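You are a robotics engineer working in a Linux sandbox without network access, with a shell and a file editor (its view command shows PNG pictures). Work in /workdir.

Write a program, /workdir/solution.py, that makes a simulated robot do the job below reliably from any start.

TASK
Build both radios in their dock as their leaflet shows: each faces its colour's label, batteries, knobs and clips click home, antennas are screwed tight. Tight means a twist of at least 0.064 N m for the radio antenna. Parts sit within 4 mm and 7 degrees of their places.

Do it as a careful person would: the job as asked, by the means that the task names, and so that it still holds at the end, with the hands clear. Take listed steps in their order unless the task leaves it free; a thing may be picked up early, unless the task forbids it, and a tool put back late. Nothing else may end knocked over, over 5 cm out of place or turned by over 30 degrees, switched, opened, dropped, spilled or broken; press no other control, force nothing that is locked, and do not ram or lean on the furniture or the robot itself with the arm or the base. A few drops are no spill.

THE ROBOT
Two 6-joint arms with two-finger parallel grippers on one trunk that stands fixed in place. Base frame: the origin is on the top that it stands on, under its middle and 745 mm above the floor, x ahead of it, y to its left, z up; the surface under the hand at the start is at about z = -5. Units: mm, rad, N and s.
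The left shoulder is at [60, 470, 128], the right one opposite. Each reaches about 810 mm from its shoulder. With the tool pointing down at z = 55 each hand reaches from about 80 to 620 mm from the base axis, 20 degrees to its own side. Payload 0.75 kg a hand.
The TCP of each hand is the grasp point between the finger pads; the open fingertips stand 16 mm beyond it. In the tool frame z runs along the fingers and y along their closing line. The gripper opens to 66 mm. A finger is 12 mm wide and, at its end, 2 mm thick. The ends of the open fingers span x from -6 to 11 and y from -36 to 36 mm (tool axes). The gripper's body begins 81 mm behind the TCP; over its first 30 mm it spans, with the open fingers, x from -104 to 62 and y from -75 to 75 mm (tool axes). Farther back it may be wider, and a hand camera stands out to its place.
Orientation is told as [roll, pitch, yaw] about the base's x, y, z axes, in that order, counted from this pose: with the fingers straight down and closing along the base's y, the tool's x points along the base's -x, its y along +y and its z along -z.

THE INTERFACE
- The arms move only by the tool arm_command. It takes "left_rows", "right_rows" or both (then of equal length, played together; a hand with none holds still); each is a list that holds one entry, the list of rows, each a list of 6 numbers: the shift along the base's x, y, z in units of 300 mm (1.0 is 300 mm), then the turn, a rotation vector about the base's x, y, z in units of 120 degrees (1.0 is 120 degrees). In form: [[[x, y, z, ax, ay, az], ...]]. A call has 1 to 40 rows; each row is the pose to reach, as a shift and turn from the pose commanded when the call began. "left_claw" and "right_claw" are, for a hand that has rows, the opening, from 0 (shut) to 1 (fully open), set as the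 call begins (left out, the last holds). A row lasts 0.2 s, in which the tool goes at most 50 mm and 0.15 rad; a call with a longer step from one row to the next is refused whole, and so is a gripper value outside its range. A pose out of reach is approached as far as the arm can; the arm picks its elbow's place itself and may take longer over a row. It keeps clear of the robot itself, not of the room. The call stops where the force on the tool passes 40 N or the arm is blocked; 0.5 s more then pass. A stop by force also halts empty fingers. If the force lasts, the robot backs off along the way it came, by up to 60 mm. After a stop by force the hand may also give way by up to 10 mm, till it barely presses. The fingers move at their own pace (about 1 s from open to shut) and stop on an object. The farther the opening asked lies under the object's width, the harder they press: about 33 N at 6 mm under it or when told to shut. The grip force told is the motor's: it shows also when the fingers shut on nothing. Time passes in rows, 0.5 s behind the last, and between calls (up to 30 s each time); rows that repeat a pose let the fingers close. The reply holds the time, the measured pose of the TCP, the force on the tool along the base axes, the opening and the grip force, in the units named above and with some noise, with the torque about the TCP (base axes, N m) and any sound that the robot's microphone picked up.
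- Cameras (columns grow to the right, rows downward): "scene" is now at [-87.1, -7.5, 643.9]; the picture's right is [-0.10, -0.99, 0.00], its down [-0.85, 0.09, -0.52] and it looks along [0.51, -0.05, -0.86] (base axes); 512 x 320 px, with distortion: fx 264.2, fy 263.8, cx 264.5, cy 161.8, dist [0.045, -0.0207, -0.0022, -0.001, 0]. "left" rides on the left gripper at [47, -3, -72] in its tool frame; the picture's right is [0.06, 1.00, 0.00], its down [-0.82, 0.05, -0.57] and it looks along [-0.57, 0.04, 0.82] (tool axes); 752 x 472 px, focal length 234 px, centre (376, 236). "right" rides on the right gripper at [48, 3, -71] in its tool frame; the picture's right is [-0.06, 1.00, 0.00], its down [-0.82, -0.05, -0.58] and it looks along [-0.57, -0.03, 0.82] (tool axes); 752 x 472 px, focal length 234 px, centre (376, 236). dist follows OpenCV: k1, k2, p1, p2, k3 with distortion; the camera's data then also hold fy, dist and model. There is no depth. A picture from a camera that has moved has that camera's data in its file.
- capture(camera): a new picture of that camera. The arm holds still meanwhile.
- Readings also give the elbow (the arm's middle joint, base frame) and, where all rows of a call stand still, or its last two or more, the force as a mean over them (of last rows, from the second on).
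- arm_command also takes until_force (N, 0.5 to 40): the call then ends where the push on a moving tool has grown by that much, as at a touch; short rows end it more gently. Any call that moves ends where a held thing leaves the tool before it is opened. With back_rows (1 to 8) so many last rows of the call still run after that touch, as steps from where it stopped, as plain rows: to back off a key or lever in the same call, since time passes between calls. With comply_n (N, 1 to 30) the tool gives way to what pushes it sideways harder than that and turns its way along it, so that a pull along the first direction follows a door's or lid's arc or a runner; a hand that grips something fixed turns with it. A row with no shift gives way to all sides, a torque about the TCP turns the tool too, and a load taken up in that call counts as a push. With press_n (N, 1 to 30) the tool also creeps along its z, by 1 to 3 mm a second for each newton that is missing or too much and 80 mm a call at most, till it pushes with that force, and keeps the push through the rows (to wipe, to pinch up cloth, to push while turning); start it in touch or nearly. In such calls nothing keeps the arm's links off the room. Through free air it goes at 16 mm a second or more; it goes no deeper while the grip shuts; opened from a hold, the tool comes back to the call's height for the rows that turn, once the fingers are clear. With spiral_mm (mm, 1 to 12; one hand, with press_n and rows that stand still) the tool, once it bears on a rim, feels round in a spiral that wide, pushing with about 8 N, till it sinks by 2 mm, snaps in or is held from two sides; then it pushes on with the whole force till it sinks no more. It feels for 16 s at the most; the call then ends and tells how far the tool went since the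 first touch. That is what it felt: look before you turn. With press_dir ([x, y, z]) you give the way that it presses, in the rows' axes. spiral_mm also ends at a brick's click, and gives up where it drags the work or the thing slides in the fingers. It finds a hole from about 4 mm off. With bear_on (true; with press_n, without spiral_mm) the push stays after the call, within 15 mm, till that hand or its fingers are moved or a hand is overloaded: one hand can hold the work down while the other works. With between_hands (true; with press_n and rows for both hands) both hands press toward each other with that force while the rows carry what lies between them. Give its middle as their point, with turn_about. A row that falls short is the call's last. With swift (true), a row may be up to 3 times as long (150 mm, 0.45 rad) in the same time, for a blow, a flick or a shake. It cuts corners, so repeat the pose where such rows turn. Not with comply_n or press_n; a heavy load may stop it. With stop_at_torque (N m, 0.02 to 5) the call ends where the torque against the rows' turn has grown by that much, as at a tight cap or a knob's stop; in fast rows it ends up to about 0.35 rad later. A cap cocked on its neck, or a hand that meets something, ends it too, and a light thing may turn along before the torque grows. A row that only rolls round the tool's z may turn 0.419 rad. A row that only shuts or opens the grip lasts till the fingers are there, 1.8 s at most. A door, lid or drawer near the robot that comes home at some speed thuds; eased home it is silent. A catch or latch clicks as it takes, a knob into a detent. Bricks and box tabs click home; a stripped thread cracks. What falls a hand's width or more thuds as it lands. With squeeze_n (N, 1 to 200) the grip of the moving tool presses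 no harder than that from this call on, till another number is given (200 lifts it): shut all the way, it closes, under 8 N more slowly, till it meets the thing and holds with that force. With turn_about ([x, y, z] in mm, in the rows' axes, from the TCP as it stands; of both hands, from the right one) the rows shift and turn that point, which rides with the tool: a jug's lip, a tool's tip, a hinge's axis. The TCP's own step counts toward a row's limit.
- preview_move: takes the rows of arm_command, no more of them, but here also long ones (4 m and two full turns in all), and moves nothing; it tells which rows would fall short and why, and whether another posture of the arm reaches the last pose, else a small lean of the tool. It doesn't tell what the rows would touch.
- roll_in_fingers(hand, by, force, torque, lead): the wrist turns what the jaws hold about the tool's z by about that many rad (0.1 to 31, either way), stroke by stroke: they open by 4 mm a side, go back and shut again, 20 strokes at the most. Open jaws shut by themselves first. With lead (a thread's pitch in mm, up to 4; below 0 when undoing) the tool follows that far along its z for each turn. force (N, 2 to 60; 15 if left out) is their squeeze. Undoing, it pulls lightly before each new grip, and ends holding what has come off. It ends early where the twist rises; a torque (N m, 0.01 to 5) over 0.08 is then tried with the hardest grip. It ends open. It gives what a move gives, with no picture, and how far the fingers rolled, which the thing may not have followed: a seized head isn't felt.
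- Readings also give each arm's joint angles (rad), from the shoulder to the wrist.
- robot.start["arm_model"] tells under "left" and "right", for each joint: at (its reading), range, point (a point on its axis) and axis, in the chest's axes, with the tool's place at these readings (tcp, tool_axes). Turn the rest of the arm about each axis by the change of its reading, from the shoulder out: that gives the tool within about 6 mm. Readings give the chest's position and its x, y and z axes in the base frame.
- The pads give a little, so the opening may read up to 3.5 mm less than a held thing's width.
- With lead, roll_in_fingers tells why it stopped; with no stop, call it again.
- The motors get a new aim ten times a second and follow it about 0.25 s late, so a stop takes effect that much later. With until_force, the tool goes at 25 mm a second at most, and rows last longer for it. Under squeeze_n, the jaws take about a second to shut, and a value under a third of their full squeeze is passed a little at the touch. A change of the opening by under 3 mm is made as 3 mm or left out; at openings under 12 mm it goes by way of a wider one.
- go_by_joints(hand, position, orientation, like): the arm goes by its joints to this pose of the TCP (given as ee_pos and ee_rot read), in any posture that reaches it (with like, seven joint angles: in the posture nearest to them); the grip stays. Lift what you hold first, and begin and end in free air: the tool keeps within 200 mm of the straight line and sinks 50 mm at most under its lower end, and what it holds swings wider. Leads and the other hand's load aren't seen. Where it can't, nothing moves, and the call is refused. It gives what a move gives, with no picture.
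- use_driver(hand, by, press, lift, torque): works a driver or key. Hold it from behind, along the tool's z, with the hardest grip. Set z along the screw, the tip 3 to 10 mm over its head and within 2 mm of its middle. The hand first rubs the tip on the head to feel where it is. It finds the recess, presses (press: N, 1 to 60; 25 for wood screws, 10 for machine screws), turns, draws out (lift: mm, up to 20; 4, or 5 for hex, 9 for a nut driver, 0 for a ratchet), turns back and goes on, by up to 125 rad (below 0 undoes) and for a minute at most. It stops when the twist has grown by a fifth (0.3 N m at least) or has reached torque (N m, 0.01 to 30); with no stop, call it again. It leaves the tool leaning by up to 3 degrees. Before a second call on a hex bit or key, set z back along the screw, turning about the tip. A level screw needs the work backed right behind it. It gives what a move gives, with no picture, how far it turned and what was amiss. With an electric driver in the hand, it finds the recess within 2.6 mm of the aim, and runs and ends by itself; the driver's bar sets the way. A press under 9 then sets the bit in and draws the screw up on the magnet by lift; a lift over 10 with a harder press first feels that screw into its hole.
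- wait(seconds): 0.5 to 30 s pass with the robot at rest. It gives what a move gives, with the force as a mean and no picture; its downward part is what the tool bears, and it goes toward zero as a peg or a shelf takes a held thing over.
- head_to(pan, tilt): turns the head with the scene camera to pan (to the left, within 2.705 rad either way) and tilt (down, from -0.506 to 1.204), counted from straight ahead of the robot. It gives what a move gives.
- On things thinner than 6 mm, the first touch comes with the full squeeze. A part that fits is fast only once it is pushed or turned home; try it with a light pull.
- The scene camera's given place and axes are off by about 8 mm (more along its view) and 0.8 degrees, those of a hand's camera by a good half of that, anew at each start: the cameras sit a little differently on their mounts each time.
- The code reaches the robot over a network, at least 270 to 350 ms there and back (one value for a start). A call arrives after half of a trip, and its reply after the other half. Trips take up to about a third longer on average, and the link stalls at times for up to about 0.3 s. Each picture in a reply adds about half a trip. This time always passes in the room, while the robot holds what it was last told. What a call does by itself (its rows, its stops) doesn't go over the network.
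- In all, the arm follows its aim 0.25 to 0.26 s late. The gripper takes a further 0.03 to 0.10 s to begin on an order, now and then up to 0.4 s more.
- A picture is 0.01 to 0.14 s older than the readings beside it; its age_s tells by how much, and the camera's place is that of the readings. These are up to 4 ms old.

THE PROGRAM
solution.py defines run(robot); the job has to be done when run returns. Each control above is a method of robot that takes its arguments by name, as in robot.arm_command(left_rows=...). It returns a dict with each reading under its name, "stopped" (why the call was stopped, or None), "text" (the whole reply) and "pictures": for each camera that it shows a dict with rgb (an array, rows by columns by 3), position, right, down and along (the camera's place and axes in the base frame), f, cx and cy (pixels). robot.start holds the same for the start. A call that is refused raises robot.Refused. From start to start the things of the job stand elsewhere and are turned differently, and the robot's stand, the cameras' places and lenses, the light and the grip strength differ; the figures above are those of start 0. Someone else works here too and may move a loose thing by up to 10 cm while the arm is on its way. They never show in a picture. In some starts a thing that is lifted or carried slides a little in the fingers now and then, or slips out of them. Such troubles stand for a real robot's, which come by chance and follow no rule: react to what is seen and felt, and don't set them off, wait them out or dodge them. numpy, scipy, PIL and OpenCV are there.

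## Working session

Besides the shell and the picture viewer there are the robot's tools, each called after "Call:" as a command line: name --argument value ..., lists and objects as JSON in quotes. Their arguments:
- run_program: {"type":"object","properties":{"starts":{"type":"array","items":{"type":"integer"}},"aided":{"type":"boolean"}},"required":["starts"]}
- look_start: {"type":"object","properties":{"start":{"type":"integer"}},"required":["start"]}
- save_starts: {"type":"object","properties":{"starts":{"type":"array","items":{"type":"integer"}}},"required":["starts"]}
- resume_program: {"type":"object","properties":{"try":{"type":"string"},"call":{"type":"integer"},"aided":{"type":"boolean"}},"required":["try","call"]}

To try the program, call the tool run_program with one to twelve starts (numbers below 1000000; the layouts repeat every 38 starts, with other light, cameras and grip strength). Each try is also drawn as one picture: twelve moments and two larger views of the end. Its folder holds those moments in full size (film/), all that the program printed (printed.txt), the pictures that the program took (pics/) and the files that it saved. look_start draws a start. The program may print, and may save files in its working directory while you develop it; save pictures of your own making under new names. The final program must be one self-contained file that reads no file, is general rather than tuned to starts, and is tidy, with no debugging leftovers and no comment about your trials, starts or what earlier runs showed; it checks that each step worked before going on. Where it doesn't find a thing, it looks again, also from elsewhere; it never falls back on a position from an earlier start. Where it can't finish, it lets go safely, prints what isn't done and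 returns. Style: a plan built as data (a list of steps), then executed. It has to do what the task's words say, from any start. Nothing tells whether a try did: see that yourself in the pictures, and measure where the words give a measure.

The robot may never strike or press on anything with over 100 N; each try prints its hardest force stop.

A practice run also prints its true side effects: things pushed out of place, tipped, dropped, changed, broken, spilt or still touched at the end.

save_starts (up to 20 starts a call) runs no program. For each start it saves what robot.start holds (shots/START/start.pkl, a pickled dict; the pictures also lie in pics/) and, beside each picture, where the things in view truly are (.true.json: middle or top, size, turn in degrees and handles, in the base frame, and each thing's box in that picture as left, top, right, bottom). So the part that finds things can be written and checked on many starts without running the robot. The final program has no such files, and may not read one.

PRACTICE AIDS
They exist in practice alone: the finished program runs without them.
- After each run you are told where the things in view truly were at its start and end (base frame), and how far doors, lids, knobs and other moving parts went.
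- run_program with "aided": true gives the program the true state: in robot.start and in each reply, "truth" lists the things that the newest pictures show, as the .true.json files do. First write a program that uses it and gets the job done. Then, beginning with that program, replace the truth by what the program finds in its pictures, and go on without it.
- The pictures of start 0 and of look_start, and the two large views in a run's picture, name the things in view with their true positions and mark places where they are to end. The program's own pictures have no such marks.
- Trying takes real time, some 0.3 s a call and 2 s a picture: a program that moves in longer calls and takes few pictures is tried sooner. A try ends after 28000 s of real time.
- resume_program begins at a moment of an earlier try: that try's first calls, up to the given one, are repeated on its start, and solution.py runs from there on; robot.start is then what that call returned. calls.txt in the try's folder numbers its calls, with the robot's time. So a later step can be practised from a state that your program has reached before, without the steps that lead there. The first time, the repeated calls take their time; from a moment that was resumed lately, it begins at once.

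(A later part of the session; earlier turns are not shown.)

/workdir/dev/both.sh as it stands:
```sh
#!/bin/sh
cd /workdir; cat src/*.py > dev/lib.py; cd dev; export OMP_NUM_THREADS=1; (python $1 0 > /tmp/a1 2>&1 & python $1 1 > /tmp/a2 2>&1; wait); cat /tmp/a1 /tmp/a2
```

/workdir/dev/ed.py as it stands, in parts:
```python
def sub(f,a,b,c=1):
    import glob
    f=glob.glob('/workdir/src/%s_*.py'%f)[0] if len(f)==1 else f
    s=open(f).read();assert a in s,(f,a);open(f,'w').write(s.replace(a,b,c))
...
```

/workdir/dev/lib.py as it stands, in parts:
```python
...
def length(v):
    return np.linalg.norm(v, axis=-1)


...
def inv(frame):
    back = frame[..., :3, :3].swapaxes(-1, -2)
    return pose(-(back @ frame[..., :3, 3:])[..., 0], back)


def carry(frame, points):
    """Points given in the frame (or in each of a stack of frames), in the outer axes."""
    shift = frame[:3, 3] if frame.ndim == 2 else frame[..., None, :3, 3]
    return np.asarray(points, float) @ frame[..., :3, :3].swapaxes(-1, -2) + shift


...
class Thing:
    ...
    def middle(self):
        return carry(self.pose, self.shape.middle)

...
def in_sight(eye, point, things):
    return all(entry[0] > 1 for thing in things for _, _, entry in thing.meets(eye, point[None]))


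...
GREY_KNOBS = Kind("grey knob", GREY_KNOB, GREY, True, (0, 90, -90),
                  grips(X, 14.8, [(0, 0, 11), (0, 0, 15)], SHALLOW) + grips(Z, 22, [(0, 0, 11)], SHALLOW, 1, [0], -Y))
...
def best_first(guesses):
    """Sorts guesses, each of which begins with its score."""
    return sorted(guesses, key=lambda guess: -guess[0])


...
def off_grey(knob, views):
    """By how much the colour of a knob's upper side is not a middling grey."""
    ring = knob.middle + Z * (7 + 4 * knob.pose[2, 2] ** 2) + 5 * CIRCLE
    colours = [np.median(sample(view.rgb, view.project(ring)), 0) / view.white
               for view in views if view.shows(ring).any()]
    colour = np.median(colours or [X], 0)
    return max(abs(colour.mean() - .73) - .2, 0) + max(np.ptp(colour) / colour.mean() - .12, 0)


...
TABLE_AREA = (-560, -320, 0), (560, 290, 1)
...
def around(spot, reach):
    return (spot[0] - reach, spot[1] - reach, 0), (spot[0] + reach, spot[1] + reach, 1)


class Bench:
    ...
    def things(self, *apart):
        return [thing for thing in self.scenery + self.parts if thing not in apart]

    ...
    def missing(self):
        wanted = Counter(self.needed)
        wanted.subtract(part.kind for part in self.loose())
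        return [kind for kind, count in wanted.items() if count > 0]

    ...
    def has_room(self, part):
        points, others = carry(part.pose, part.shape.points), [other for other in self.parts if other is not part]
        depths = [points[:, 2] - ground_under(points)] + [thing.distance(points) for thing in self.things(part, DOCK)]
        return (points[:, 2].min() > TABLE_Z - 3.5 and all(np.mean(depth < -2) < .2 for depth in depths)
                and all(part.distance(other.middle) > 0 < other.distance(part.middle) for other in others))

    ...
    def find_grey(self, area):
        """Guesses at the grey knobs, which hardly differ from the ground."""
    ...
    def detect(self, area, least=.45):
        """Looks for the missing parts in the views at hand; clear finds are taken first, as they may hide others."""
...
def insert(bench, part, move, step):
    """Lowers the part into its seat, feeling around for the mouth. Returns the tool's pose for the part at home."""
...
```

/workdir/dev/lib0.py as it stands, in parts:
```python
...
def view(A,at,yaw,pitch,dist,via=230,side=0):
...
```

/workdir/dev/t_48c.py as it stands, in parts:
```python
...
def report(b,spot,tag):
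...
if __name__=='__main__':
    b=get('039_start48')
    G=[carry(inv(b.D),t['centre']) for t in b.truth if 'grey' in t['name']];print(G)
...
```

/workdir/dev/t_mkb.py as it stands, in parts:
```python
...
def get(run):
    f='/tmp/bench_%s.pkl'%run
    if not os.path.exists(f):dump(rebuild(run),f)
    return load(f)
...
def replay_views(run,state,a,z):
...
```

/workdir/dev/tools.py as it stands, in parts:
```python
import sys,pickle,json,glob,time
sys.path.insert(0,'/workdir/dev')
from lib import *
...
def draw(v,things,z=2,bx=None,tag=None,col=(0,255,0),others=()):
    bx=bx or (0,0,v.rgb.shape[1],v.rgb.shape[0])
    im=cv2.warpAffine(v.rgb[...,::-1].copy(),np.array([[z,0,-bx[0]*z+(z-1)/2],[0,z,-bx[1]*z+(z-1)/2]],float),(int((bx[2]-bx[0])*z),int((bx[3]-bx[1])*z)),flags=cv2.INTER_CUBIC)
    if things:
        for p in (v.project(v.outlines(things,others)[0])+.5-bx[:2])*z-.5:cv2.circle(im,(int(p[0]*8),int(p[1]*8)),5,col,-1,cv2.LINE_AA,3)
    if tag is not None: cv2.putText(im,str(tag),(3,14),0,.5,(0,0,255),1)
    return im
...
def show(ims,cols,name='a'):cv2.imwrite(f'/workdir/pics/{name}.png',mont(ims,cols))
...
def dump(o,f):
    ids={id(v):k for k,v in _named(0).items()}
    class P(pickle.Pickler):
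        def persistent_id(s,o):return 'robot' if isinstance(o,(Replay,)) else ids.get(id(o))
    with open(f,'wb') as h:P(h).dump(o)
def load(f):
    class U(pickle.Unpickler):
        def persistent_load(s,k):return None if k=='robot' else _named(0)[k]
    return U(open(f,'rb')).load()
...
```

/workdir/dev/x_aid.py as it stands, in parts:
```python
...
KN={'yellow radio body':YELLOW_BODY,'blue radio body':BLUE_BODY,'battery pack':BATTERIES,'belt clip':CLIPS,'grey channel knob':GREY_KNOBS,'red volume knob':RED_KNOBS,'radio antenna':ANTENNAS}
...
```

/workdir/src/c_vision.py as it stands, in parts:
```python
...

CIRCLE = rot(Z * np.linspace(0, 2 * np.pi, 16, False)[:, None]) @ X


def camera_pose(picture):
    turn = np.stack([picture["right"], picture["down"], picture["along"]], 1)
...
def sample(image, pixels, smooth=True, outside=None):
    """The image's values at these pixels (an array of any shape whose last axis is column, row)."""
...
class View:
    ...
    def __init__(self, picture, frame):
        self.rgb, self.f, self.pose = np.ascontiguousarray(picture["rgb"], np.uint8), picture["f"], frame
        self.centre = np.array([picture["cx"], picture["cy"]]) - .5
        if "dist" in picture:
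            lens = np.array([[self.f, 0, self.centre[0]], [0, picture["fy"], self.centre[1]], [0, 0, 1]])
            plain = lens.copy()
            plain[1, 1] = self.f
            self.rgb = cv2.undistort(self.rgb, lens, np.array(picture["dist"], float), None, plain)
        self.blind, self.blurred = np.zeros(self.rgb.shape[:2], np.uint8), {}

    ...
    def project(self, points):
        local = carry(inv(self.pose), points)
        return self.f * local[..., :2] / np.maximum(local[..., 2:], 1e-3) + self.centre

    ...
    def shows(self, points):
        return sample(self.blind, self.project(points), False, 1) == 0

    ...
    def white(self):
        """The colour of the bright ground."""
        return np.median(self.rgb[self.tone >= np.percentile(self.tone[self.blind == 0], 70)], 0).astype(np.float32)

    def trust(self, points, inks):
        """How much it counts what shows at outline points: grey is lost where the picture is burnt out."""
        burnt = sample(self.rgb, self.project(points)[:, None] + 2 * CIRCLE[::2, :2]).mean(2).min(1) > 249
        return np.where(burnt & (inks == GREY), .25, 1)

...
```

```bash
cd /workdir && cat dev/t_g3.py; cat src/i_skills.py src/j_job.py
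```

```text
from t_mkb import *
KIND={k.name:k for k in KN.values()}
def grain(v,s1,s2,eps):
    key=('g',s1,s2,eps)
    if key not in v.blurred:
        t=np.log(cv2.GaussianBlur(v.rgb@INKS[LIGHT],(0,0),s1)+15);gy,gx=np.gradient(t)
        m=gx*gx+gy*gy+eps**2;a=np.dstack([(gx*gx-gy*gy)/m,2*gx*gy/m]).astype(np.float32)
        v.blurred[key]=cv2.GaussianBlur(a,(0,0),s2) if s2 else a
    return v.blurred[key]
def bench(run):
    b=get(run);P,C=pickle.load(open('/tmp/grey_%s.pkl'%run,'rb'));b.parts=[Part(KIND[n],f) for n,f in P];return b,C
def feats(b,p):
    F={};th=b.things();O=[(v,v.outline(p,th)) for v in p.views];O=[(v,o) for v,o in O if len(o[0])]
    W=np.concatenate([o[3] for v,o in O]);out=np.concatenate([o[1] for v,o in O])
    for par in ((.7,0,.01),(.7,0,.004),(1,0,.01),(.7,0,.02)):
        A=[]
        for v,o in O:
            n=unit((o[1]@v.pose[:3,:3])[:,:2]);g=sample(grain(v,*par),v.project(o[0]));A+=[g[:,0]*(n[:,0]**2-n[:,1]**2)+g[:,1]*2*n[:,0]*n[:,1]]
        A=np.concatenate(A);F['al%s'%(par,)]=A@W/(W.sum()+7)
        if par==(.7,0,.01):
            D=np.maximum(out@(rot(Z*np.arange(0,360,45)[:,None]*DEG)@X).T,0)**3*W[:,None];F['worst']=(A@D/(D.sum(0)+1)).min()
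    top=p.middle+Z*(11 if abs(p.pose[2,2])>.9 else 7)+rot(Z*np.arange(8)[:,None]*np.pi/4)@X*5
    c=np.array([np.median(sample(v.rgb,v.project(top)),0)/v.white for v,o in O]);c=np.median(c,0)
    F['tone']=c.mean();F['sat']=np.ptp(c)/c.mean();F['share']=b.share(p,p.views);F['amount']=W.sum();F['hole']=hole_on_top(p)
    return F
if __name__=='__main__':
    D=[]
    for run in ALL[int(sys.argv[1])::2]:
        b,C=bench(run)
        for sc,f,vi,err,star in C:
            p=Part(GREY_KNOBS,f,[b.views[i] for i in vi])
            if sc>.4:D.append(dict(feats(b,p),old=sc,err=err,run=run,at=p.middle,room=b.has_room(p)))
    pickle.dump(D,open('/tmp/gd%s.pkl'%sys.argv[1],'wb'))


# ---------------------------------------------------------------- handling parts

THREAD, TIGHT = 6 * np.pi, .09  # the turn of an antenna till it seats, and the twist to reach, in N m
PLAY_IN_DOCK = doubt((1, 1, .1), (.8, .6, 1.2))


def approach(bench, part, move):
    """Looks at a loose part from close by and brings the tool to it."""
    arm, part.pose = move.arm, move.start
    bench.reach(arm, backed(part.pose @ move.grip.pose, STAND_OFF), move.grip.opening)
    bench.confirm(part, bench.look(arm))
    tool = part.pose @ move.grip.pose
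    near = arm.eased(backed(tool, 20))
    with bench.trying(tool):
        arm.slide(near)
        arm.trim(near, PINCH, 1.2, 3)
        arm.slide(tool, 7)
        arm.trim(tool, PINCH, 1.2)
        if length(carry(arm.tool, PINCH) - carry(tool, PINCH)) > 5:
            raise Setback("the fingers did not get to the " + part.kind.name)


def holds(arm, move):
    return -4.5 < arm.gap - move.grip.width < 2


def check_hold(arm, move):
    if not holds(arm, move):
        raise Setback("the part is not in the fingers")


def take(bench, part, move):
    arm, grip = move.arm, move.grip
    approach(bench, part, move)
    arm.grip(0, squeeze_n=200)
    off = change(pose(PINCH), inv(arm.tool) @ part.pose @ grip.pose @ pose(PINCH)) * (1, 0, 1, .5, 1, 0)
    bench.views = []
    arm.load, arm.grasp = part, grip.pose @ pose(PINCH) @ inv(moved(pose(PINCH), off))
    trace("  gripped", arm.gap, off * [1, 1, 1, 57, 57, 57])  # DEBUG
    with bench.trying(arm.tool):
        check_hold(arm, move)
    arm.slide(lifted(arm.tool, 15), 8)
    clear = arm.eased(lifted(arm.tool, LIFT - 15))
    if hand_room(clear[None], hand_balls(arm.gap, part.shape, arm.grasp)[-1:], bench.leaflets)[0] > 0:
        arm.slide(clear)
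    check_hold(arm, move)


def see_load(bench, arm, host=None):
    """Measures how the load sits in the fingers and where its host stands.

    Returns the frame that turns a true pose of the tool into the pose that its readings then give.
    """
    view, part = bench.look(arm), arm.load
    tool = view.pose @ inv(arm.model.mount())
    down, spread, fits = unit(-tool[2, :3] * (1, 0, 1)), doubt((.6, .3, .6), (1, 4, 1)), []
    spread[:3, :3] += 9 * np.outer(down, down)
    for turned, slid in itertools.product((0, -6, 6, -14, 14), (0, 3, 6, 9, 12, 16, -4)):
        part.pose = tool @ pose(PINCH + down * slid, rot(Y * turned * DEG)) @ pose(-PINCH) @ inv(arm.grasp)
        share = bench.refit(part, [view], tool @ pose(PINCH), spread, 8)
        off = change(tool @ pose(PINCH), part.pose @ arm.grasp @ pose(PINCH))
        fits.append((share - .006 * length(off[:3]) - (length(off[3:]) / (25 * DEG)) ** 2, share, part.pose))
        if share > .92 or (len(fits) > 6 and max(fit[1] for fit in fits) > .8):
            break
    _, share, part.pose = best_first(fits)[0]
    debug_view(bench, view, part, share, change(pose(PINCH), inv(tool) @ part.pose @ arm.grasp @ pose(PINCH)))  # DEBUG
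    if share < .35:
        raise Setback("the %s has turned in the fingers" % part.kind.name)
    arm.grasp = inv(part.pose) @ tool
    if host:
        share = bench.refit(host, [view], host.pose, PLAY_IN_DOCK)
        debug_view(bench, view, host, share)  # DEBUG
    return arm.tool @ inv(tool)


def hover(bench, arm, frame, height):
    bench.reach(arm, lifted(frame, height) @ pose(Y * 8 * (arm.load.kind in (BATTERIES, CLIPS))) @ arm.grasp)


def let_go(arm, gap, push=0):
    """Opens the fingers, while the hand bears down with no more than the push, and draws them off."""
    arm.follow([arm.joints] * 2, push=push)
    if arm.load:
        arm.load.pose, arm.load.views = arm.tool @ inv(arm.grasp), []
    arm.load, tool = None, arm.tool
    arm.grip(gap)
    near, far = arm.eased(backed(tool, 20)), arm.eased(backed(tool, STAND_OFF))
    arm.follow(arm.paced([*arm.line(near), *arm.line(far, near)], 12))


def park(bench, part, move):
    """Puts the part down where it can be taken in a better way."""
    arm = move.arm
    hover(bench, arm, move.end, 35)
    tool = see_load(bench, arm) @ move.end @ arm.grasp
    arm.slide(lifted(tool, 10), 8)
    arm.trim(lifted(tool, 10), PINCH, 1.2, 3)
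    for push in (2, 4, 6):
        if arm.tool[2, 3] > tool[2, 3] + 1.2:
            arm.slide(tool, 4, push=push)
    trace("  parked", change(tool, arm.tool) * [1, 1, 1, 57, 57, 57], arm.force)  # DEBUG
    let_go(arm, move.grip.opening)
    part.pose = move.end


def shove(bench, part, move):
    """Pushes the part along the ground with the shut fingers."""
    arm, way = move.arm, move.end @ inv(move.start)
    approach(bench, part, move)
    arm.slide(way @ part.pose @ move.grip.pose, 6, push=0)
    trace("  shoved", way[:3, 3], change(part.pose @ move.grip.pose, arm.tool)[:3], arm.force, arm.gap)  # DEBUG
    part.pose, part.views, bench.views = way @ part.pose, [], []
    let_go(arm, 0)


def free_hand(bench, part, move):
    """After a setback: puts a part that is still held back where it was, and draws the fingers off."""
    arm = move.arm
    if arm.load:
        with suppress(Setback):
            check_hold(arm, move)
            arm.slide(arm.eased(lifted(arm.tool, 30)), 8)
            park(bench, part, move._replace(end=move.start))
            part.doubtful = True
    if arm.load:
        part.pose = arm.tool @ inv(arm.grasp)
        bench.forget(part)
        if arm.gap > 3:
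            way = lifted(arm.tool, -np.arange(0, 400, 2)[:, None])
            room = hand_room(way, hand_balls(arm.gap, part.shape, arm.grasp), bench.things())
            arm.slide(way[np.argmax(room < 1)], push=0)
    if arm.load or hand_room(arm.tool[None], hand_balls(arm.gap), bench.things())[0] < 10:
        let_go(arm, max(move.grip.opening, arm.gap + 6))


def sinks(arm, move, tool, enough):
    """Lowers the tool from this pose by degrees; returns whether it sank far enough before it met something."""
    for depth in np.arange(7, enough + 8, 2.5):
        arm.slide(lifted(tool, -depth), 4, push=0)
        check_hold(arm, move)
        sunk = tool[2, 3] - arm.tool[2, 3]
        trace("  entered", carry(arm.tool, PINCH) - carry(tool, PINCH), arm.force)  # DEBUG
        if sunk > enough or arm.snaps or depth - sunk > 5.5:
            break
    return sunk > enough or arm.snaps > 0


def feel_post(arm, home, step):
    """The height of the tool at which its load, held a little aside, stands on top of the post."""
    beside = lifted(pose(-5 * X) @ home, step.mouth)
    arm.slide(lifted(beside, 6), 8)
    arm.trim(lifted(beside, 5), inv(arm.grasp)[:3, 3], 1.2, 3)
    arm.slide(lifted(beside, -7), 4, push=2)
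    trace("  post at", carry(arm.tool, PINCH) - carry(home, PINCH))  # DEBUG
    height = arm.tool[2, 3]
    arm.slide(lifted(beside, 6), 8)
    return height


def insert(bench, part, move, step):
    """Lowers the part into its seat, feeling around for the mouth. Returns the tool's pose for the part at home."""
    arm, host = move.arm, bench.radios.get(step.side)
    arm.snaps, arm.pops, turn = 0, 0, inv(bench.seat(step)) @ move.end
    hover(bench, arm, move.end, step.mouth + (25 if host else 40))
    home = see_load(bench, arm, host) @ bench.seat(step) @ turn @ arm.grasp
    rim = feel_post(arm, home, step) if part.kind is ANTENNAS else np.inf
    for attempt in range(18):
        aside = pose(rot(Z * 2.4 * attempt) @ X * .65 * max(attempt - 1, 0) ** .5 + Y * step.back)
        arm.slide(aside @ lifted(home, step.mouth + 6), 8)
        if attempt % 3 == 0:
            home = see_load(bench, arm, host) @ bench.seat(step) @ turn @ arm.grasp
        arm.trim(aside @ lifted(home, step.mouth + 5), PINCH if part.kind is CLIPS else inv(arm.grasp)[:3, 3], .9, 3)
        if sinks(arm, move, aside @ lifted(home, step.mouth), np.clip(step.mouth / 3, 3, 5.5)):
            arm.slide(pose(-Y * step.back) @ home, 7, push=3)
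            trace("  lowered", change(home, arm.tool) * [1, 1, 1, 57, 57, 57], arm.force, float(rim - arm.tool[2, 3]))  # DEBUG
            if arm.tool[2, 3] < rim - 2.7:
                return pose(-Y * step.back) @ home
    raise Setback("the %s does not go into its place" % part.kind.name)


def set_down(bench, move, step, home):
    arm = move.arm
    for force in (6, 12):
        if arm.tool[2, 3] > home[2, 3] + 2.5:
            arm.slide(home, 4, push=force)
    if arm.tool[2, 3] > home[2, 3] + 9:
        raise Setback("the %s sticks on the dock's rim" % step.kind.name)
    let_go(arm, move.grip.opening)


def clicks(arm, tool, bias, count=1):
    """Presses down at this pose, harder and harder and against any drift, till so many clicks are heard."""
    aside = bias
    for force in (12, 20, 28, 30, 32, 34):
        if arm.clicks < count:
            arm.follow([arm.model.joints(pose(aside) @ tool)] * 4, push=force)
            aside = np.clip(aside + (carry(tool, PINCH) - carry(arm.tool, PINCH)) * (1, 1, 0), -7, 7)
            trace("  pressed", force, arm.clicks, change(tool, arm.tool) * [1, 1, 1, 57, 57, 57], arm.force)  # DEBUG
    return arm.clicks >= count


def press_on_top(bench, arm, step):
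    """Presses a part that is in its seat with the shut fingertips."""
    view, host = bench.look(arm), bench.radios[step.side]
    bench.refit(host, [view], host.pose, PLAY_IN_DOCK)
    seat = arm.model.camera(arm.joints) @ inv(view.pose) @ bench.seat(step)
    top = carry(seat, step.kind.shape.high * Z + 3 * step.back * Y)
    tools = arm.eased(pose(top, DOWN) @ SPINS @ pose((-PAD_X, 0, -TIP_Z)))
    tool = tools[access_costs(bench, arm, lifted(tools, 4), 0, 0, arm.load).argmin()]
    bench.reach(arm, lifted(tool, 35), 0)
    arm.trim(lifted(tool, 18), PINCH)
    arm.slide(tool, 4, push=3)
    clicks(arm, tool, -3 * step.back * Y, arm.clicks + 1)
    let_go(arm, 0)
    arm.grip(OPEN)


def click_home(bench, move, step, home):
    """Presses the part in and lets it go; a knob or clip that has not clicked has to be seen in its seat first."""
    arm = move.arm
    clicks(arm, home, -2 * step.back * Y)
    if not arm.snaps and step.kind is not BATTERIES:
        see_load(bench, arm, bench.radios[step.side])
        trace("  unclicked", arm.load.middle - carry(bench.seat(step), arm.load.shape.middle))  # DEBUG
        if length(arm.load.middle - carry(bench.seat(step), arm.load.shape.middle)) > 4.5:
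            raise Setback("the %s missed its seat" % step.kind.name)
    let_go(arm, move.grip.opening, 5)


def screw_tight(bench, move, step, home):
    """Turns the antenna in, stroke by stroke; the light grip slips before the thread can come to harm."""
    arm, neck, rolled = move.arm, bench.seat(step) @ pose(Z * 49), 0
    arm.follow([arm.joints] * 2, push=0)
    arm.load.pose, arm.load = bench.seat(step), None
    span = 2.75 if arm.joints[4] < 1.75 else 2.05
    while rolled < 2 * THREAD:
        arm.grip(28)
        arm.roll(-span - arm.joints[5], .35)
        upright = pose(neck[:3, 3], rot(swing(arm.tool[:3, 2], -neck[:3, 2])) @ arm.tool[:3, :3]) @ pose(-X * PAD_X / 3)
        view = bench.look(arm)
        arm.trim(arm.model.camera(arm.joints) @ inv(view.pose) @ upright, Z * 12, 1.1)
        arm.grip(0, squeeze_n=24)
        check_hold(arm, move)
        stopped = arm.roll(2 * span - .4, .25, stop_at_torque=TIGHT)
        rolled += max(arm.joints[5] + span, 2)
        trace("  stroke", rolled, "twist %.3f" % arm.twist, arm.force, arm.tool[:3, 3] - neck[:3, 3], arm.gap)  # DEBUG
        if holds(arm, move) and (stopped or arm.twist > TIGHT):
            twists = []
            for angle in (.3, .1, .1):
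                arm.roll(angle, .06)
                twists.append(arm.twist * holds(arm, move))
            trace("  twists", np.array(twists) * 100)  # DEBUG
            if np.median(twists) > TIGHT and rolled > .85 * THREAD:
                return let_go(arm, 40, 4)
    raise Setback("the antenna does not come tight")


# ---------------------------------------------------------------- the job

PATIENCE, MOST_MOVES = 10, 28  # setbacks and moves in one step
COLOURS = {-1: "yellow", 1: "blue"}
POCKETS = {side: (50 * side, 0, POCKET_Z) for side in SIDES}

# seat: the part's place in its radio, or a body's in the dock; mouth: how far above it the part begins to be guided;
# back: how far toward the radio's back it is held on the way in
Step = namedtuple("Step", "kind side seat mouth back fasten")
PLAN = [Step(YELLOW_BODY, -1, POCKETS[-1], 22, 0, set_down),
        Step(BLUE_BODY, 1, POCKETS[1], 22, 0, set_down),
        *[Step(BATTERIES, side, (0, 10, 26), 59, 1, click_home) for side in SIDES],
        *[Step(GREY_KNOBS, side, (0, -9, 110), 8, 0, click_home) for side in SIDES],
        *[Step(RED_KNOBS, side, (19.3, -9, 110), 8, 0, click_home) for side in SIDES],
        *[Step(CLIPS, side, (0, 13, 49), 7, .5, click_home) for side in SIDES],
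        *[Step(ANTENNAS, side, (-19.3, -9, 110), 9, 0, screw_tight) for side in SIDES]]


def check_clicks(bench, arm, part, step):
    """Presses on the radio's parts, the newest first, while one has not clicked or has popped out again."""
    wanted = step.fasten is click_home
    bench.parts.remove(part)
    try:
        for other in PLAN[PLAN.index(step)::-1]:
            if other.side == step.side and other.fasten is click_home and arm.clicks < wanted:
                press_on_top(bench, arm, other)
    finally:
        bench.parts.append(part)
    if arm.clicks < wanted:
        raise Setback("the %s did not click home" % step.kind.name)


def sits_in_dock(bench, arm, radio, side):
    """Looks whether a radio sits in the pocket on that side."""
    view = bench.look(arm)
    share = bench.refit(radio, [view], radio.pose, PLAY_IN_DOCK)
    debug_view(bench, view, radio, share)  # DEBUG
    off = change(pose(POCKETS[side]), radio.pose)
    return share > .5 and length(off[:3]) < 4 and length(off[3:]) < 6 * DEG


def build_in(bench, arm, part, step):
    """Counts the part as built in; a body has to be seen in its pocket first."""
    part.pose, radio = bench.seat(step), bench.radios.get(step.side)
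    if radio:
        radio.shape = radio.shape.joined(part.shape, step.seat)
        bench.parts.remove(part)
        radio.doubtful = not sits_in_dock(bench, arm, radio, step.side)
        radio.doubtful and trace("  RADIO DOUBTFUL")  # DEBUG
    elif sits_in_dock(bench, arm, part, step.side):
        bench.radios[step.side] = part
    else:
        raise Setback("the %s does not sit in the dock" % part.kind.name)
    bench.needed.remove(step.kind)


def advance(bench, step):
    """Moves the step's part once: into its seat, or to where it is easier to take. Returns whether it is built in."""
    part = bench.get(step)
    move = next_move(bench, part, step)
    trace("==", step.kind.name, step.side, move.arm.name, float(move.cost), "last" if move.purpose == SEAT else move.end[:3, 3], move.end[:3, 2], "lean", [round(np.arccos(-.99999 * (f @ move.grip.pose)[2, 2]) / DEG) for f in (move.start, move.end)], move.grip[1:], ["", "", "SKEW", "SHOVE"][move.purpose])  # DEBUG
    try:
        if move.purpose == SHOVE:
            shove(bench, part, move)
        elif move.purpose == SEAT:
            take(bench, part, move)
            step.fasten(bench, move, step, insert(bench, part, move, step))
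            check_clicks(bench, move.arm, part, step)
            build_in(bench, move.arm, part, step)
        else:
            take(bench, part, move)
            park(bench, part, move)
        part.doubtful, bench.focus = move.purpose in (SHOVE, RESCUE), part.middle
    except Setback as setback:
        trace("!", str(setback))  # DEBUG
        free_hand(bench, part, move)
        raise
    return move.purpose == SEAT


def carry_out(bench, step):
    """Does one step, with new attempts after setbacks."""
    troubles, bench.focus = [], 2000 * step.side * X
    for _ in range(MOST_MOVES):
        try:
            if advance(bench, step):
                return
        except Setback as setback:
            troubles.append(str(setback))
            trace("!!", troubles[-1])  # DEBUG
            if len(troubles) == PATIENCE:
                break
    raise Setback(troubles[-1] if troubles else "the %s could not be turned the right way" % step.kind.name)


def run(robot):
    bench, to_do = Bench(robot, [step.kind for step in PLAN]), list(PLAN)
    try:
        bench.find_bearings()
        bench.survey()
        while to_do:
            carry_out(bench, to_do[0])
            to_do.pop(0)
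        print("Both radios are built.")
    except Setback as setback:
        names = ["%s (%s radio)" % (step.kind.name, COLOURS[step.side]) for step in to_do]
        print("Stopped: %s. Not done: %s." % (setback, ", ".join(names)))
    for side, radio in bench.radios.items():
        if radio.doubtful:
            print("The %s radio was not clearly seen to sit in the dock." % COLOURS[side])
    for arm in bench.arms:
        if arm.model:
            with suppress(Setback):
                bench.withdraw(arm)
```

```bash
cd /workdir && cat > dev/t_48d.py <<'E'
from t_48c import *
spot=np.array([112.7,-52.1,7.4]);k=int(sys.argv[1])
f='/tmp/b48_%d.pkl'%k
if not os.path.exists(f):
    b=replay_views('039_start48',5,*[(327,640),(1000,1177)][k]);b.robot.next=None;dump(b,f)
b=load(f);V=b.views;groups=[[]]
for v in V:
    if groups[-1] and v.arm.name=='left' and groups[-1][-1].arm.name=='right':groups.append([])
    groups[-1].append(v)
for g in groups:
    if len(g)<14:continue
    b.views=[v for v in g if v.n<1172]
    G=[(s,p) for s,p in best_first(b.find_grey(TABLE_AREA)) if p and b.has_room(p)]
    print(g[0].n,len(g),' | '.join('%.2f/%.2f %s'%(s,off_grey(p,p.views),'TRUE%.0f'%length(p.middle-spot) if length(p.middle-spot)<9 else p.middle.astype(int)) for s,p in G[:4]),flush=True)
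if k:
    b.views=[v for v in V if v.n>=1172];show(report(b,spot,'close'),3)
E
sh dev/both.sh t_48d.py
```

```text
336 16 0.57/0.06 TRUE1 | 0.49/0.00 [-262   59    7] | 0.38/0.00 [-265   81    5] | 0.37/0.00 [ 63 284  -2]
375 20 0.58/0.06 TRUE1 | 0.45/0.00 [-424  275   -2] | 0.43/0.00 [-263   63    7] | 0.38/0.04 [ 385 -102    2]
418 24 0.55/0.01 [-25 227  -1] | 0.53/0.06 TRUE0 | 0.42/0.05 [ 388 -101   -1] | 0.37/0.05 [ 390 -100    0]
471 19 0.57/0.06 TRUE1 | 0.46/0.04 [ 390 -100    2] | 0.36/0.00 [-264   80    5] | 0.33/0.01 [-267   81    5]
512 20 0.59/0.06 TRUE1 | 0.40/0.04 [-270   81    7] | 0.40/0.05 [390 -95  -1] | 0.38/0.04 [-278   79    6]
555 24 0.54/0.06 TRUE1 | 0.46/0.03 [ 76 202   0] | 0.43/0.00 [-268   63    7] | 0.42/0.00 [-267   63    8]
607 16 0.52/0.07 TRUE1 | 0.46/0.08 [390 -99  -4] | 0.43/0.00 [-279   60    8] | 0.35/0.00 [-275   74    6]
1009 16 0.50/0.06 TRUE0 | 0.40/0.06 [-19 226  -3] | 0.40/0.04 [393 -98  -3] | 0.37/0.00 [-390   54    0]
1044 20 0.50/0.06 TRUE1 | 0.44/0.00 [-270   62    6] | 0.44/0.02 [ 389 -101   -1] | 0.43/0.00 [394 -94  -3]
1087 24 0.56/0.04 TRUE1 | 0.53/0.00 [-262   61    7] | 0.45/0.01 [ 75 183  -5] | 0.39/0.05 [391 -94  -1]
1139 19 0.66/0.03 TRUE0 | 0.51/0.06 [388 -90  -4] | 0.38/0.03 [-425  263   -2] | 0.35/0.00 [-261   62    7]
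close rank 0 of 19 d 8 score 0.61 err 0.5 contrast 0.53 amount 88 share 0.86 off 0.06
    right 175 c 0.42 a 12 sh 0.79 [255. 255. 255.] [222.5 219.5 218.5]
    right 181 c 0.53 a 37 sh 0.88 [255. 255. 255.] [254.5 254.  252.5]
    right 182 c 0.57 a 40 sh 0.85 [255. 255. 255.] [252.5 252.5 251.5]
```

```bash
cd /workdir && cat > /tmp/e.py <<'E'
import sys;sys.path.insert(0,'/workdir/dev')
from ed import *
sub('c','''[:, None]) @ X

''','''[:, None]) @ X
BURNT_OUT = 249

''')
sub('c','.min(1) > 249','.min(1) > BURNT_OUT')
sub('f','''    colours = [np.median(sample(view.rgb, view.project(ring)), 0) / view.white
''','''    colours = [np.median(sample(view.rgb, view.project(ring)), 0) / (view.white + 30 * (view.white.min() > BURNT_OUT))
''')
E
python /tmp/e.py; sed -n 1,12p src/c_vision.py; cat > dev/t_48e.py <<'E'
from t_mkb import *
for run in ['039_start48','029_start6','033_start16','030_start20','036_start25','038_start46','037_start62','037_start39'][int(sys.argv[1])::2]:
    b=get(run);T=[carry(inv(b.D),t['centre']) for t in b.truth if 'grey' in t['name']]
    b.needed=[k for k in b.needed if k is not GREY_KNOBS];b.detect(TABLE_AREA)
    G=[(s,p) for s,p in best_first(b.find_grey(TABLE_AREA)) if p and b.has_room(p)];e=lambda p:min(length(p.middle-t) for t in T)
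    print(run,[k.name for k in b.missing()],' | '.join('%.2f %s'%(s,'TRUE%.0f'%e(p) if e(p)<9 else p.middle.astype(int)) for s,p in G[:4]),flush=True)
E
sh dev/both.sh t_48e.py;sh dev/both.sh t_48d.py | cut -c1-100
```

```text
# ---------------------------------------------------------------- pictures and outlines

CIRCLE = rot(Z * np.linspace(0, 2 * np.pi, 16, False)[:, None]) @ X
BURNT_OUT = 249


def camera_pose(picture):
    turn = np.stack([picture["right"], picture["down"], picture["along"]], 1)
    return pose(picture["position"], rot(rotvec(turn)))

039_start48 ['battery', 'red knob', 'clip'] 0.68 TRUE3 | 0.68 TRUE2 | 0.55 [338 -82   6] | 0.43 [366 -13   8]
033_start16 [] 0.85 TRUE2 | 0.82 TRUE1 | 0.39 [113 143   6] | 0.37 [-265   70    6]
036_start25 [] 0.78 TRUE1 | 0.66 TRUE1 | 0.45 [-277   79    7] | 0.42 [ 359 -125   -2]
037_start62 [] 0.81 TRUE1 | 0.75 TRUE1 | 0.41 [256  72   7] | 0.37 [-67 291  -3]
029_start6 [] 0.83 TRUE2 | 0.80 TRUE0 | 0.49 [-351   93    6] | 0.39 [-265   69    6]
030_start20 [] 0.82 TRUE1 | 0.70 TRUE2 | 0.47 [-262   60    6] | 0.35 [ -5 248  -3]
038_start46 [] 0.72 TRUE2 | 0.71 TRUE2 | 0.44 [-24 247  -2] | 0.39 [-270   67    7]
037_start39 [] 0.72 TRUE1 | 0.72 TRUE3 | 0.42 [262  80   7] | 0.41 [-262   61    6]
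336 16 0.62/0.00 TRUE1 | 0.48/0.00 [-261   58    8] | 0.43/0.00 [ 63 282  -2] | 0.36/0.13 [389 -95  
375 20 0.61/0.00 TRUE1 | 0.46/0.00 [-427  252   -2] | 0.44/0.00 [-424  278   -3] | 0.39/0.10 [390 -9
418 24 0.61/0.00 TRUE0 | 0.51/0.00 [-21 226  -2] | 0.44/0.00 [261  83   6] | 0.36/0.00 [-263   78   
471 19 0.62/0.00 TRUE0 | 0.44/0.00 [-265   60    7] | 0.41/0.09 [390 -99   2] | 0.37/0.01 [-269   83
512 20 0.66/0.00 TRUE1 | 0.41/0.11 [392 -95  -1] | 0.39/0.00 [261  78   6] | 0.38/0.00 [-278   63   
555 24 0.61/0.00 TRUE1 | 0.48/0.00 [ 76 209  -1] | 0.43/0.00 [-267   63    7] | 0.38/0.00 [-21 226  
607 16 0.60/0.00 TRUE1 | 0.46/0.00 [-262   58    8] | 0.41/0.12 [390 -99  -4] | 0.37/0.06 [267  77  
1009 16 0.56/0.00 TRUE1 | 0.46/0.00 [-21 227  -4] | 0.40/0.00 [-270   61    6] | 0.38/0.14 [389 -89 
1044 20 0.56/0.00 TRUE1 | 0.46/0.00 [-270   62    6] | 0.44/0.07 [391 -95   5] | 0.42/0.00 [-270   6
1087 24 0.63/0.00 TRUE1 | 0.51/0.00 [-263   82    5] | 0.42/0.00 [ 75 182  -4] | 0.38/0.11 [ 389 -10
1139 19 0.69/0.00 TRUE0 | 0.44/0.01 [-426  259   -2] | 0.43/0.10 [390 -96  -2] | 0.42/0.00 [-274   6
close rank 0 of 19 d 8 score 0.66 err 0.5 contrast 0.54 amount 89 share 0.81 off 0.00
    right 175 c 0.50 a 12 sh 0.79 [255. 255. 255.] [222.5 220.  219. ]
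    right 181 c 0.54 a 37 sh 0.82 [255. 255. 255.] [254.5 254.5 252. ]
    right 182 c 0.56 a 40 sh 0.81 [255. 255. 255.] [250.5 250.  249. ]
```

```bash
cd /workdir && grep -n -B32 -A6 "! the grey knob missed" runs/039_start56/trace.txt | cut -c1-170 | head -120
```

```text
119-== grey knob 1 right 2.82 (210.6 -87.2 7.3) (-1 -0.3 0) lean [0, 0] (14.8, 26.8, 1.5) 
120-  #244 grey knob 0.96 true (249.7 -81.9 7.6) err (-0.7 -0.1 1.4) tilt 90/90
121-  confirm 0.64 44.36 -0.18
122-  gripped 13.3 (0 0 0.5 0.1 0.5 0)
123-  #254 grey knob 1.00 moved (0.3 0.1 0.1 0 1.6 0.1) true (208.8 -87.6 39) err (0.6 0.7 1) tilt 88/87
124-  parked (0.2 -0.2 1 -0.1 -0.2 0.1) (-2.2 -2.4 13.3)
125-== grey knob 1 right 5.0 (100 -90 0.1) (0 0 1) lean [30, 60] (14.8, 26.8, 1.5) 
126-  #262 grey knob 0.96 true (210.5 -89.1 7.5) err (0.8 -0.1 -0.2) tilt 90/90
127-  confirm 0.73 44.26 0.0
128-  gripped 13.0 (-0.3 0 -1.4 0.2 -0.2 0)
129-  #270 grey knob 0.98 moved (0.4 0 -0.1 0 0.7 0) true (99 -90.9 34.5) err (0.3 -0.2 -0.2) tilt 1/1
130-  parked (0.8 -0.7 0.1 -0.1 0 -0.4) (-1.5 -4.2 10.9)
131-== grey knob 1 right 1.48 last (0 0 1) lean [0, 1] (14.8, 26.8, 0.0) 
132-  #277 grey knob 0.90 true (100.3 -90.1 0.5) err (0.5 -0.7 -0.4) tilt 0/0
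133-  confirm 0.66 53.9 -0.89
134-  gripped 13.0 (0.2 0 -1.1 0 0.1 0)
135-  #285 grey knob 0.96 moved (-0.3 0 1.7 -0.1 2.6 0) true (50.3 -8.9 163.5) err (0.3 1.9 -2.4) tilt 2/3
136-  #285 blue body 0.88 true (50.8 -0.2 20.5) err (-0.8 1.8 -0.5) tilt 0/1
137-  #287 grey knob 0.98 moved (-0.4 -0.1 0.6 -0.1 0.4 0) true (48.6 -9.4 146.5) err (1.7 1.8 -3.2) tilt 3/1
138-  #287 blue body 0.83 true (50.7 -0.3 20.5) err (-0.5 1.7 -0.5) tilt 0/1
139-trim 4 (-0.5 0.3 -0.4) (-0.1 0.1 0.5)
140-  entered (-2.4 1.1 -3.2) (0.7 2.8 10.9)
141-  lowered (-2.1 0.8 4.8 0.6 1 -0.1) (2.5 4.8 6.7) inf
142-  pressed 12 0 (-2.1 0.7 4.7 0.1 1.4 -0.5) (0.7 0.7 17.2)
143-  pressed 20 0 (-3.8 -2.6 0.7 -0.8 1.9 -0.5) (3.1 5.3 18.7)
144-  pressed 28 0 (-3.4 -5.3 -5.6 -2.1 1.9 0) (3.2 7.1 21.5)
145-  pressed 30 0 (-2.9 -2.6 -5.9 -2.5 2.1 0.1) (0.7 1.7 21)
146-  pressed 32 0 (-2.9 -2.5 -6 -2.5 2.1 0.1) (0.7 3.1 23.5)
147-  pressed 34 0 (-2.8 -2.4 -6 -2.8 2.3 -0.2) (2.1 3.7 23.7)
148-  #300 grey knob 0.76 moved (-0.4 0 4.3 0 5.2 0) true (42.1 -13.9 131.6) err (4.4 1.6 -11.9) tilt 50/8
149-  #300 blue body 0.82 true (51.2 -1 20.5) err (-0.8 1.4 -0.5) tilt 1/1
150-  unclicked (-3.5 -0.9 -10.3)
151:! the grey knob missed its seat
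152-  #304 grey knob 0.83 moved (0 0.1 -0.1 0.1 -0.3 0) true (100.1 -82.8 46.5) err (-0.4 -5.8 -10.4) tilt 57/0
153-  parked (0.1 0.4 -1.6 -0.2 -0.2 0) (0.8 0.8 2.3)
154:!! the grey knob missed its seat
155-  found grey knob (99.9 -79.3 7.1) 0.76/0.96 tilt 90 hole 0.02 err 0.8
156-  found grey knob (99.9 -79.1 8) 0.76/0.91 tilt 93 hole -0.02 err 0.7
157-== grey knob 1 right 4.48 (100 -90 0.1) (0 0 1) lean [33, 60] (14.8, 26.8, 1.5) 
158-  #363 grey knob 0.97 true (100 -67.7 8) err (0 -0.5 0.5) tilt 90/93
159-  confirm 0.58 44.94 -0.05
160-  gripped 13.3 (-0.6 0 -0.1 -0.1 -0.1 0)
--
167-!! the grey knob lies the other way round
168-== grey knob 1 right 4.73 (210.6 -87.2 7.3) (-1 -0.3 0) lean [45, 45] (14.8, 26.8, 3.0) 
169-  #381 grey knob 1.00 true (101.2 -90.3 22.5) err (-0.1 0.1 -0.1) tilt 180/180
170-  confirm 0.8 53.71 -1.6
171-  gripped 13.5 (0.4 0 -0.7 0 0.5 0)
172-  #389 grey knob 0.98 moved (0.3 0 0.1 0.1 0.4 0.1) true (210.1 -86.8 41.7) err (0.6 1.4 0.7) tilt 90/91
173-  parked (2 -0.5 0.5 0.3 -0.3 0) (-1.6 -3.5 14.6)
174-== grey knob 1 right 5.0 (100 -90 0.1) (0 0 1) lean [30, 60] (14.8, 26.8, 1.5) 
175-  #396 grey knob 0.77 true (214.1 -95.2 7.5) err (-1.2 5.8 -0.2) tilt 90/90
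176-  confirm 0.27 44.26 0.0
177-  gripped 13.2 (0.2 0 -1 0 -0.2 0)
178-  #404 grey knob 1.00 moved (-0.5 0 -0.7 0 0.9 0) true (100.1 -90.3 34.5) err (-0.1 0 0.7) tilt 1/2
179-  parked (1 -0.7 0.5 -0.1 0 -0.5) (-1.7 -2.8 9.1)
180-== grey knob 1 right 1.48 last (0 0 1) lean [0, 1] (14.8, 26.8, 0.0) 
181-  #411 grey knob 0.91 true (100.3 -90.1 0.5) err (0.3 -0.1 -0.4) tilt 0/0
182-  confirm 0.61 54.25 -0.9
183-  gripped 13.3 (0.5 0 -1.1 0 0.1 0)
184-  #419 grey knob 1.00 moved (-0.4 0 1.6 -0.1 2.4 0) true (49.6 -11.8 163.5) err (1.3 2.1 -3.1) tilt 2/3
185-  #419 blue body 0.94 true (50.7 -0.8 20.5) err (-0.6 1.8 -0.5) tilt 0/0
186-  #421 grey knob 1.00 moved (-0.3 0 0.6 -0.1 0.5 0) true (50.7 -9.1 146.5) err (1.5 1.4 -3) tilt 3/1
187-  #421 blue body 0.86 true (50.6 -1 20.5) err (-0.7 1.8 -0.5) tilt 0/0
188-  entered (-1.6 2.4 -3.1) (0 -1.6 5.5)
189-  lowered (-1.8 2.4 4.7 0.5 0.6 -0.1) (0.9 0.6 13.8) inf
190-  pressed 12 0 (-2.2 2.2 4 0 1.2 -0.5) (2.4 1.2 15.5)
191-  pressed 20 0 (-4.5 -5.2 -0.8 -1 1.8 -0.4) (2.8 6.4 19)
192-  pressed 28 0 (-4.9 -6.7 -4.8 -2 2.1 0) (1.3 5.3 21.2)
193-  pressed 30 0 (-4.9 -1.7 -5.7 -2.3 2.3 0) (1.6 4.2 21.1)
194-  pressed 32 0 (-4.8 -1.5 -5.8 -2.2 2.4 -0.1) (2.6 4.6 23.8)
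195-  pressed 34 0 (-4.9 -1.4 -5.8 -2.4 2.6 -0.3) (2 5.1 24.7)
196-  #432 grey knob 0.82 moved (-0.1 0 4 0 0.7 0) true (40.4 -11.3 131.5) err (4.5 0.7 -11.1) tilt 50/4
197-  #432 blue body 0.85 true (51 -1.3 20.5) err (-1 1.1 -0.5) tilt 2/1
198-  unclicked (-5.8 0.9 -9.5)
199:! the grey knob missed its seat
200-  #436 grey knob 0.78 moved (0.3 0.1 -0.2 0 3.9 0) true (102.5 -84.7 44.5) err (-0.6 -4.6 -10.4) tilt 53/4
201-  parked (-0.2 1.2 -0.2 0.3 0.2 -0.3) (0.3 1.1 2.7)
202:!! the grey knob missed its seat
203-  found grey knob (106.3 -78.9 7.7) 0.82/0.98 tilt 91 hole 0.01 err 0.7
204-  found grey knob (106.3 -79 7.7) 0.77/0.92 tilt 88 hole 0.02 err 0.8
205-     rejected grey knob (106.3 -79 7.8) 0.76/0.87 tilt 91 hole 0.00 err 0.9
206-== grey knob 1 right 3.2 (210.6 -87.2 7.3) (-1 -0.3 0) lean [2, 0] (14.8, 26.8, 1.5) 
207-  #495 grey knob 0.99 true (105.5 -89.2 7.8) err (0.1 -0.6 0.2) tilt 90/92
208-  confirm 0.82 45.07 -0.07
```

```bash
cd /workdir && head -32 runs/039_start48/trace.txt | cut -c1-150; cat > dev/t_48f.py <<'E'
from t_mkb import *
b=get('039_start48');G=[]
lib.debug_guess=lambda b,p,ok:G.append((p,ok))
b.detect(TABLE_AREA);ims=[]
for t in b.truth:
    if t['name'] in KN:
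        g=carry(inv(b.D),t['centre'])
        if not any(length(p.middle-g)<8 for p in b.parts):
            print(t['name'],g,[(p.kind.name,np.round(p.score,2),ok) for p,ok in G if length(p.middle-g)<30])
            near=[v for v in sorted(b.views,key=lambda v:length(v.eye-g)) if v.shows(g) and in_sight(v.eye,g,b.things())][:5]
            ims+=[draw(v,[],2,around(v,g,60),v.arm.name) for v in near]
            print([tuple(sample(v.rgb,v.project(g+5*Z)[None])[0]) for v in near])
show(ims,5)
E
cd dev; python t_48f.py | sed 's/np.uint8//g'
```

```text
  found yellow body (-297.3 -88.3 61) 0.67/0.87 tilt 0 err 2.6
  found blue body (-17.4 125.4 60.7) 0.61/0.85 tilt 1 err 2.2
  found red knob (-224.2 -5.3 9.4) 0.72/0.97 tilt 2 hole -0.83 err 0.9
     rejected red knob (-224 -5.3 9.6) 0.71/0.96 tilt 2 hole -0.81 err 1.1
  found clip (-232.6 -94.5 5.2) 0.85/0.97 tilt 72 err 1.8
  found antenna (-345.3 69.9 42.5) 0.80/0.91 tilt 1 err 0.7
  found antenna (343.9 69.6 39.6) 0.77/0.91 tilt 1 err 3.0
  found battery (-199 124 8.2) 0.75/0.96 tilt 91 err 0.9
  found grey knob (-380.1 -37.6 10.1) 0.66/0.89 tilt 90 hole -0.04 err 3.7
  found grey knob (338.8 -82.5 5.8) 0.57/0.68 tilt 89 hole -0.01 err 200.3
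cpu 65.74
saved state0.pkl at call 46
== yellow body -1 left 1.12 last (0 0 1) lean [0, 0] (22, 34, 0.0) 
  #49 yellow body 0.85 true (-298 -87.7 -0.5) err (0.7 -0.4 2.5) tilt 0/0
  confirm 0.72 121.57 
  gripped 21.4 (0.3 0 -1.2 -0.1 0.2 0)
  #56 yellow body 0.80 moved (0.9 0 -0.6 -0.5 0.3 0.3) true (-51.4 0.8 78.5) err (0.3 0.3 1) tilt 1/0
  #58 yellow body 0.81 moved (-0.1 0.1 0.1 0 -0.4 0.1) true (-48.7 0.6 49.5) err (0.6 -0.4 0.5) tilt 1/0
trim 4 (-0.4 0 1.8) (-0.1 0.3 0.1)
  entered (-0.7 -0.6 -10.1) (0.4 -0.7 1.7)
  lowered (-0.6 -0.5 0.2 0 0.2 -0.4) (0.7 -0.6 14.5) inf
  #68 yellow body 0.86 true (-50.8 -0.7 19.5) err (-0.1 0.2 0.5) tilt 0/0
cpu 67.36
saved state1.pkl at call 68
== blue body 1 left 4.18 last (0 0 1) lean [1, 0] (22, 34, 0.0) 
  #70 blue body 0.74 true (-16.3 126.1 -0.5) err (-0.4 -0.1 2.2) tilt 0/1
  confirm 0.65 93.29 
  gripped 21.4 (-0.2 0 -0.3 0 0 0)
  #77 blue body 0.90 moved (0.3 0.1 1.4 0.7 -0.1 0) true (47.8 -2 78.5) err (1 -0.1 1) tilt 1/1
  #79 blue body 0.94 moved (-0.1 0 0 0 -0.1 0.1) true (48.9 -0.1 46.5) err (0.8 -0.4 0.5) tilt 1/0
  entered (-0.8 0.8 -7.8) (6.7 -13.2 0.7)
  lowered (-0.8 -1 0.5 0.1 0.1 0) (2.3 -3.7 4.4) inf
battery pack [358.61  -1.32   7.5 ] [('antenna', array([0.41, 0.49]), np.False_), ('clip', array([0.43, 0.53]), np.False_), ('grey knob', array([0.43, 0.56]), np.False_), ('grey knob', array([0.34, 0.46]), np.False_)]
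[((239), (235), (229)), ((255), (254), (253)), ((255), (255), (254)), ((255), (255), (254)), ((246), (243), (238))]
red volume knob [396.89  47.93  -3.5 ] [('grey knob', array([0.18, 0.69]), np.False_)]
[((255), (151), (133)), ((252), (145), (129)), ((247), (151), (134)), ((248), (100), (87)), ((254), (206), (190))]
belt clip [364.65 -90.12  -2.5 ] [('grey knob', array([0.55, 0.68]), np.False_), ('grey knob', array([0.43, 0.62]), np.False_)]
[]
```

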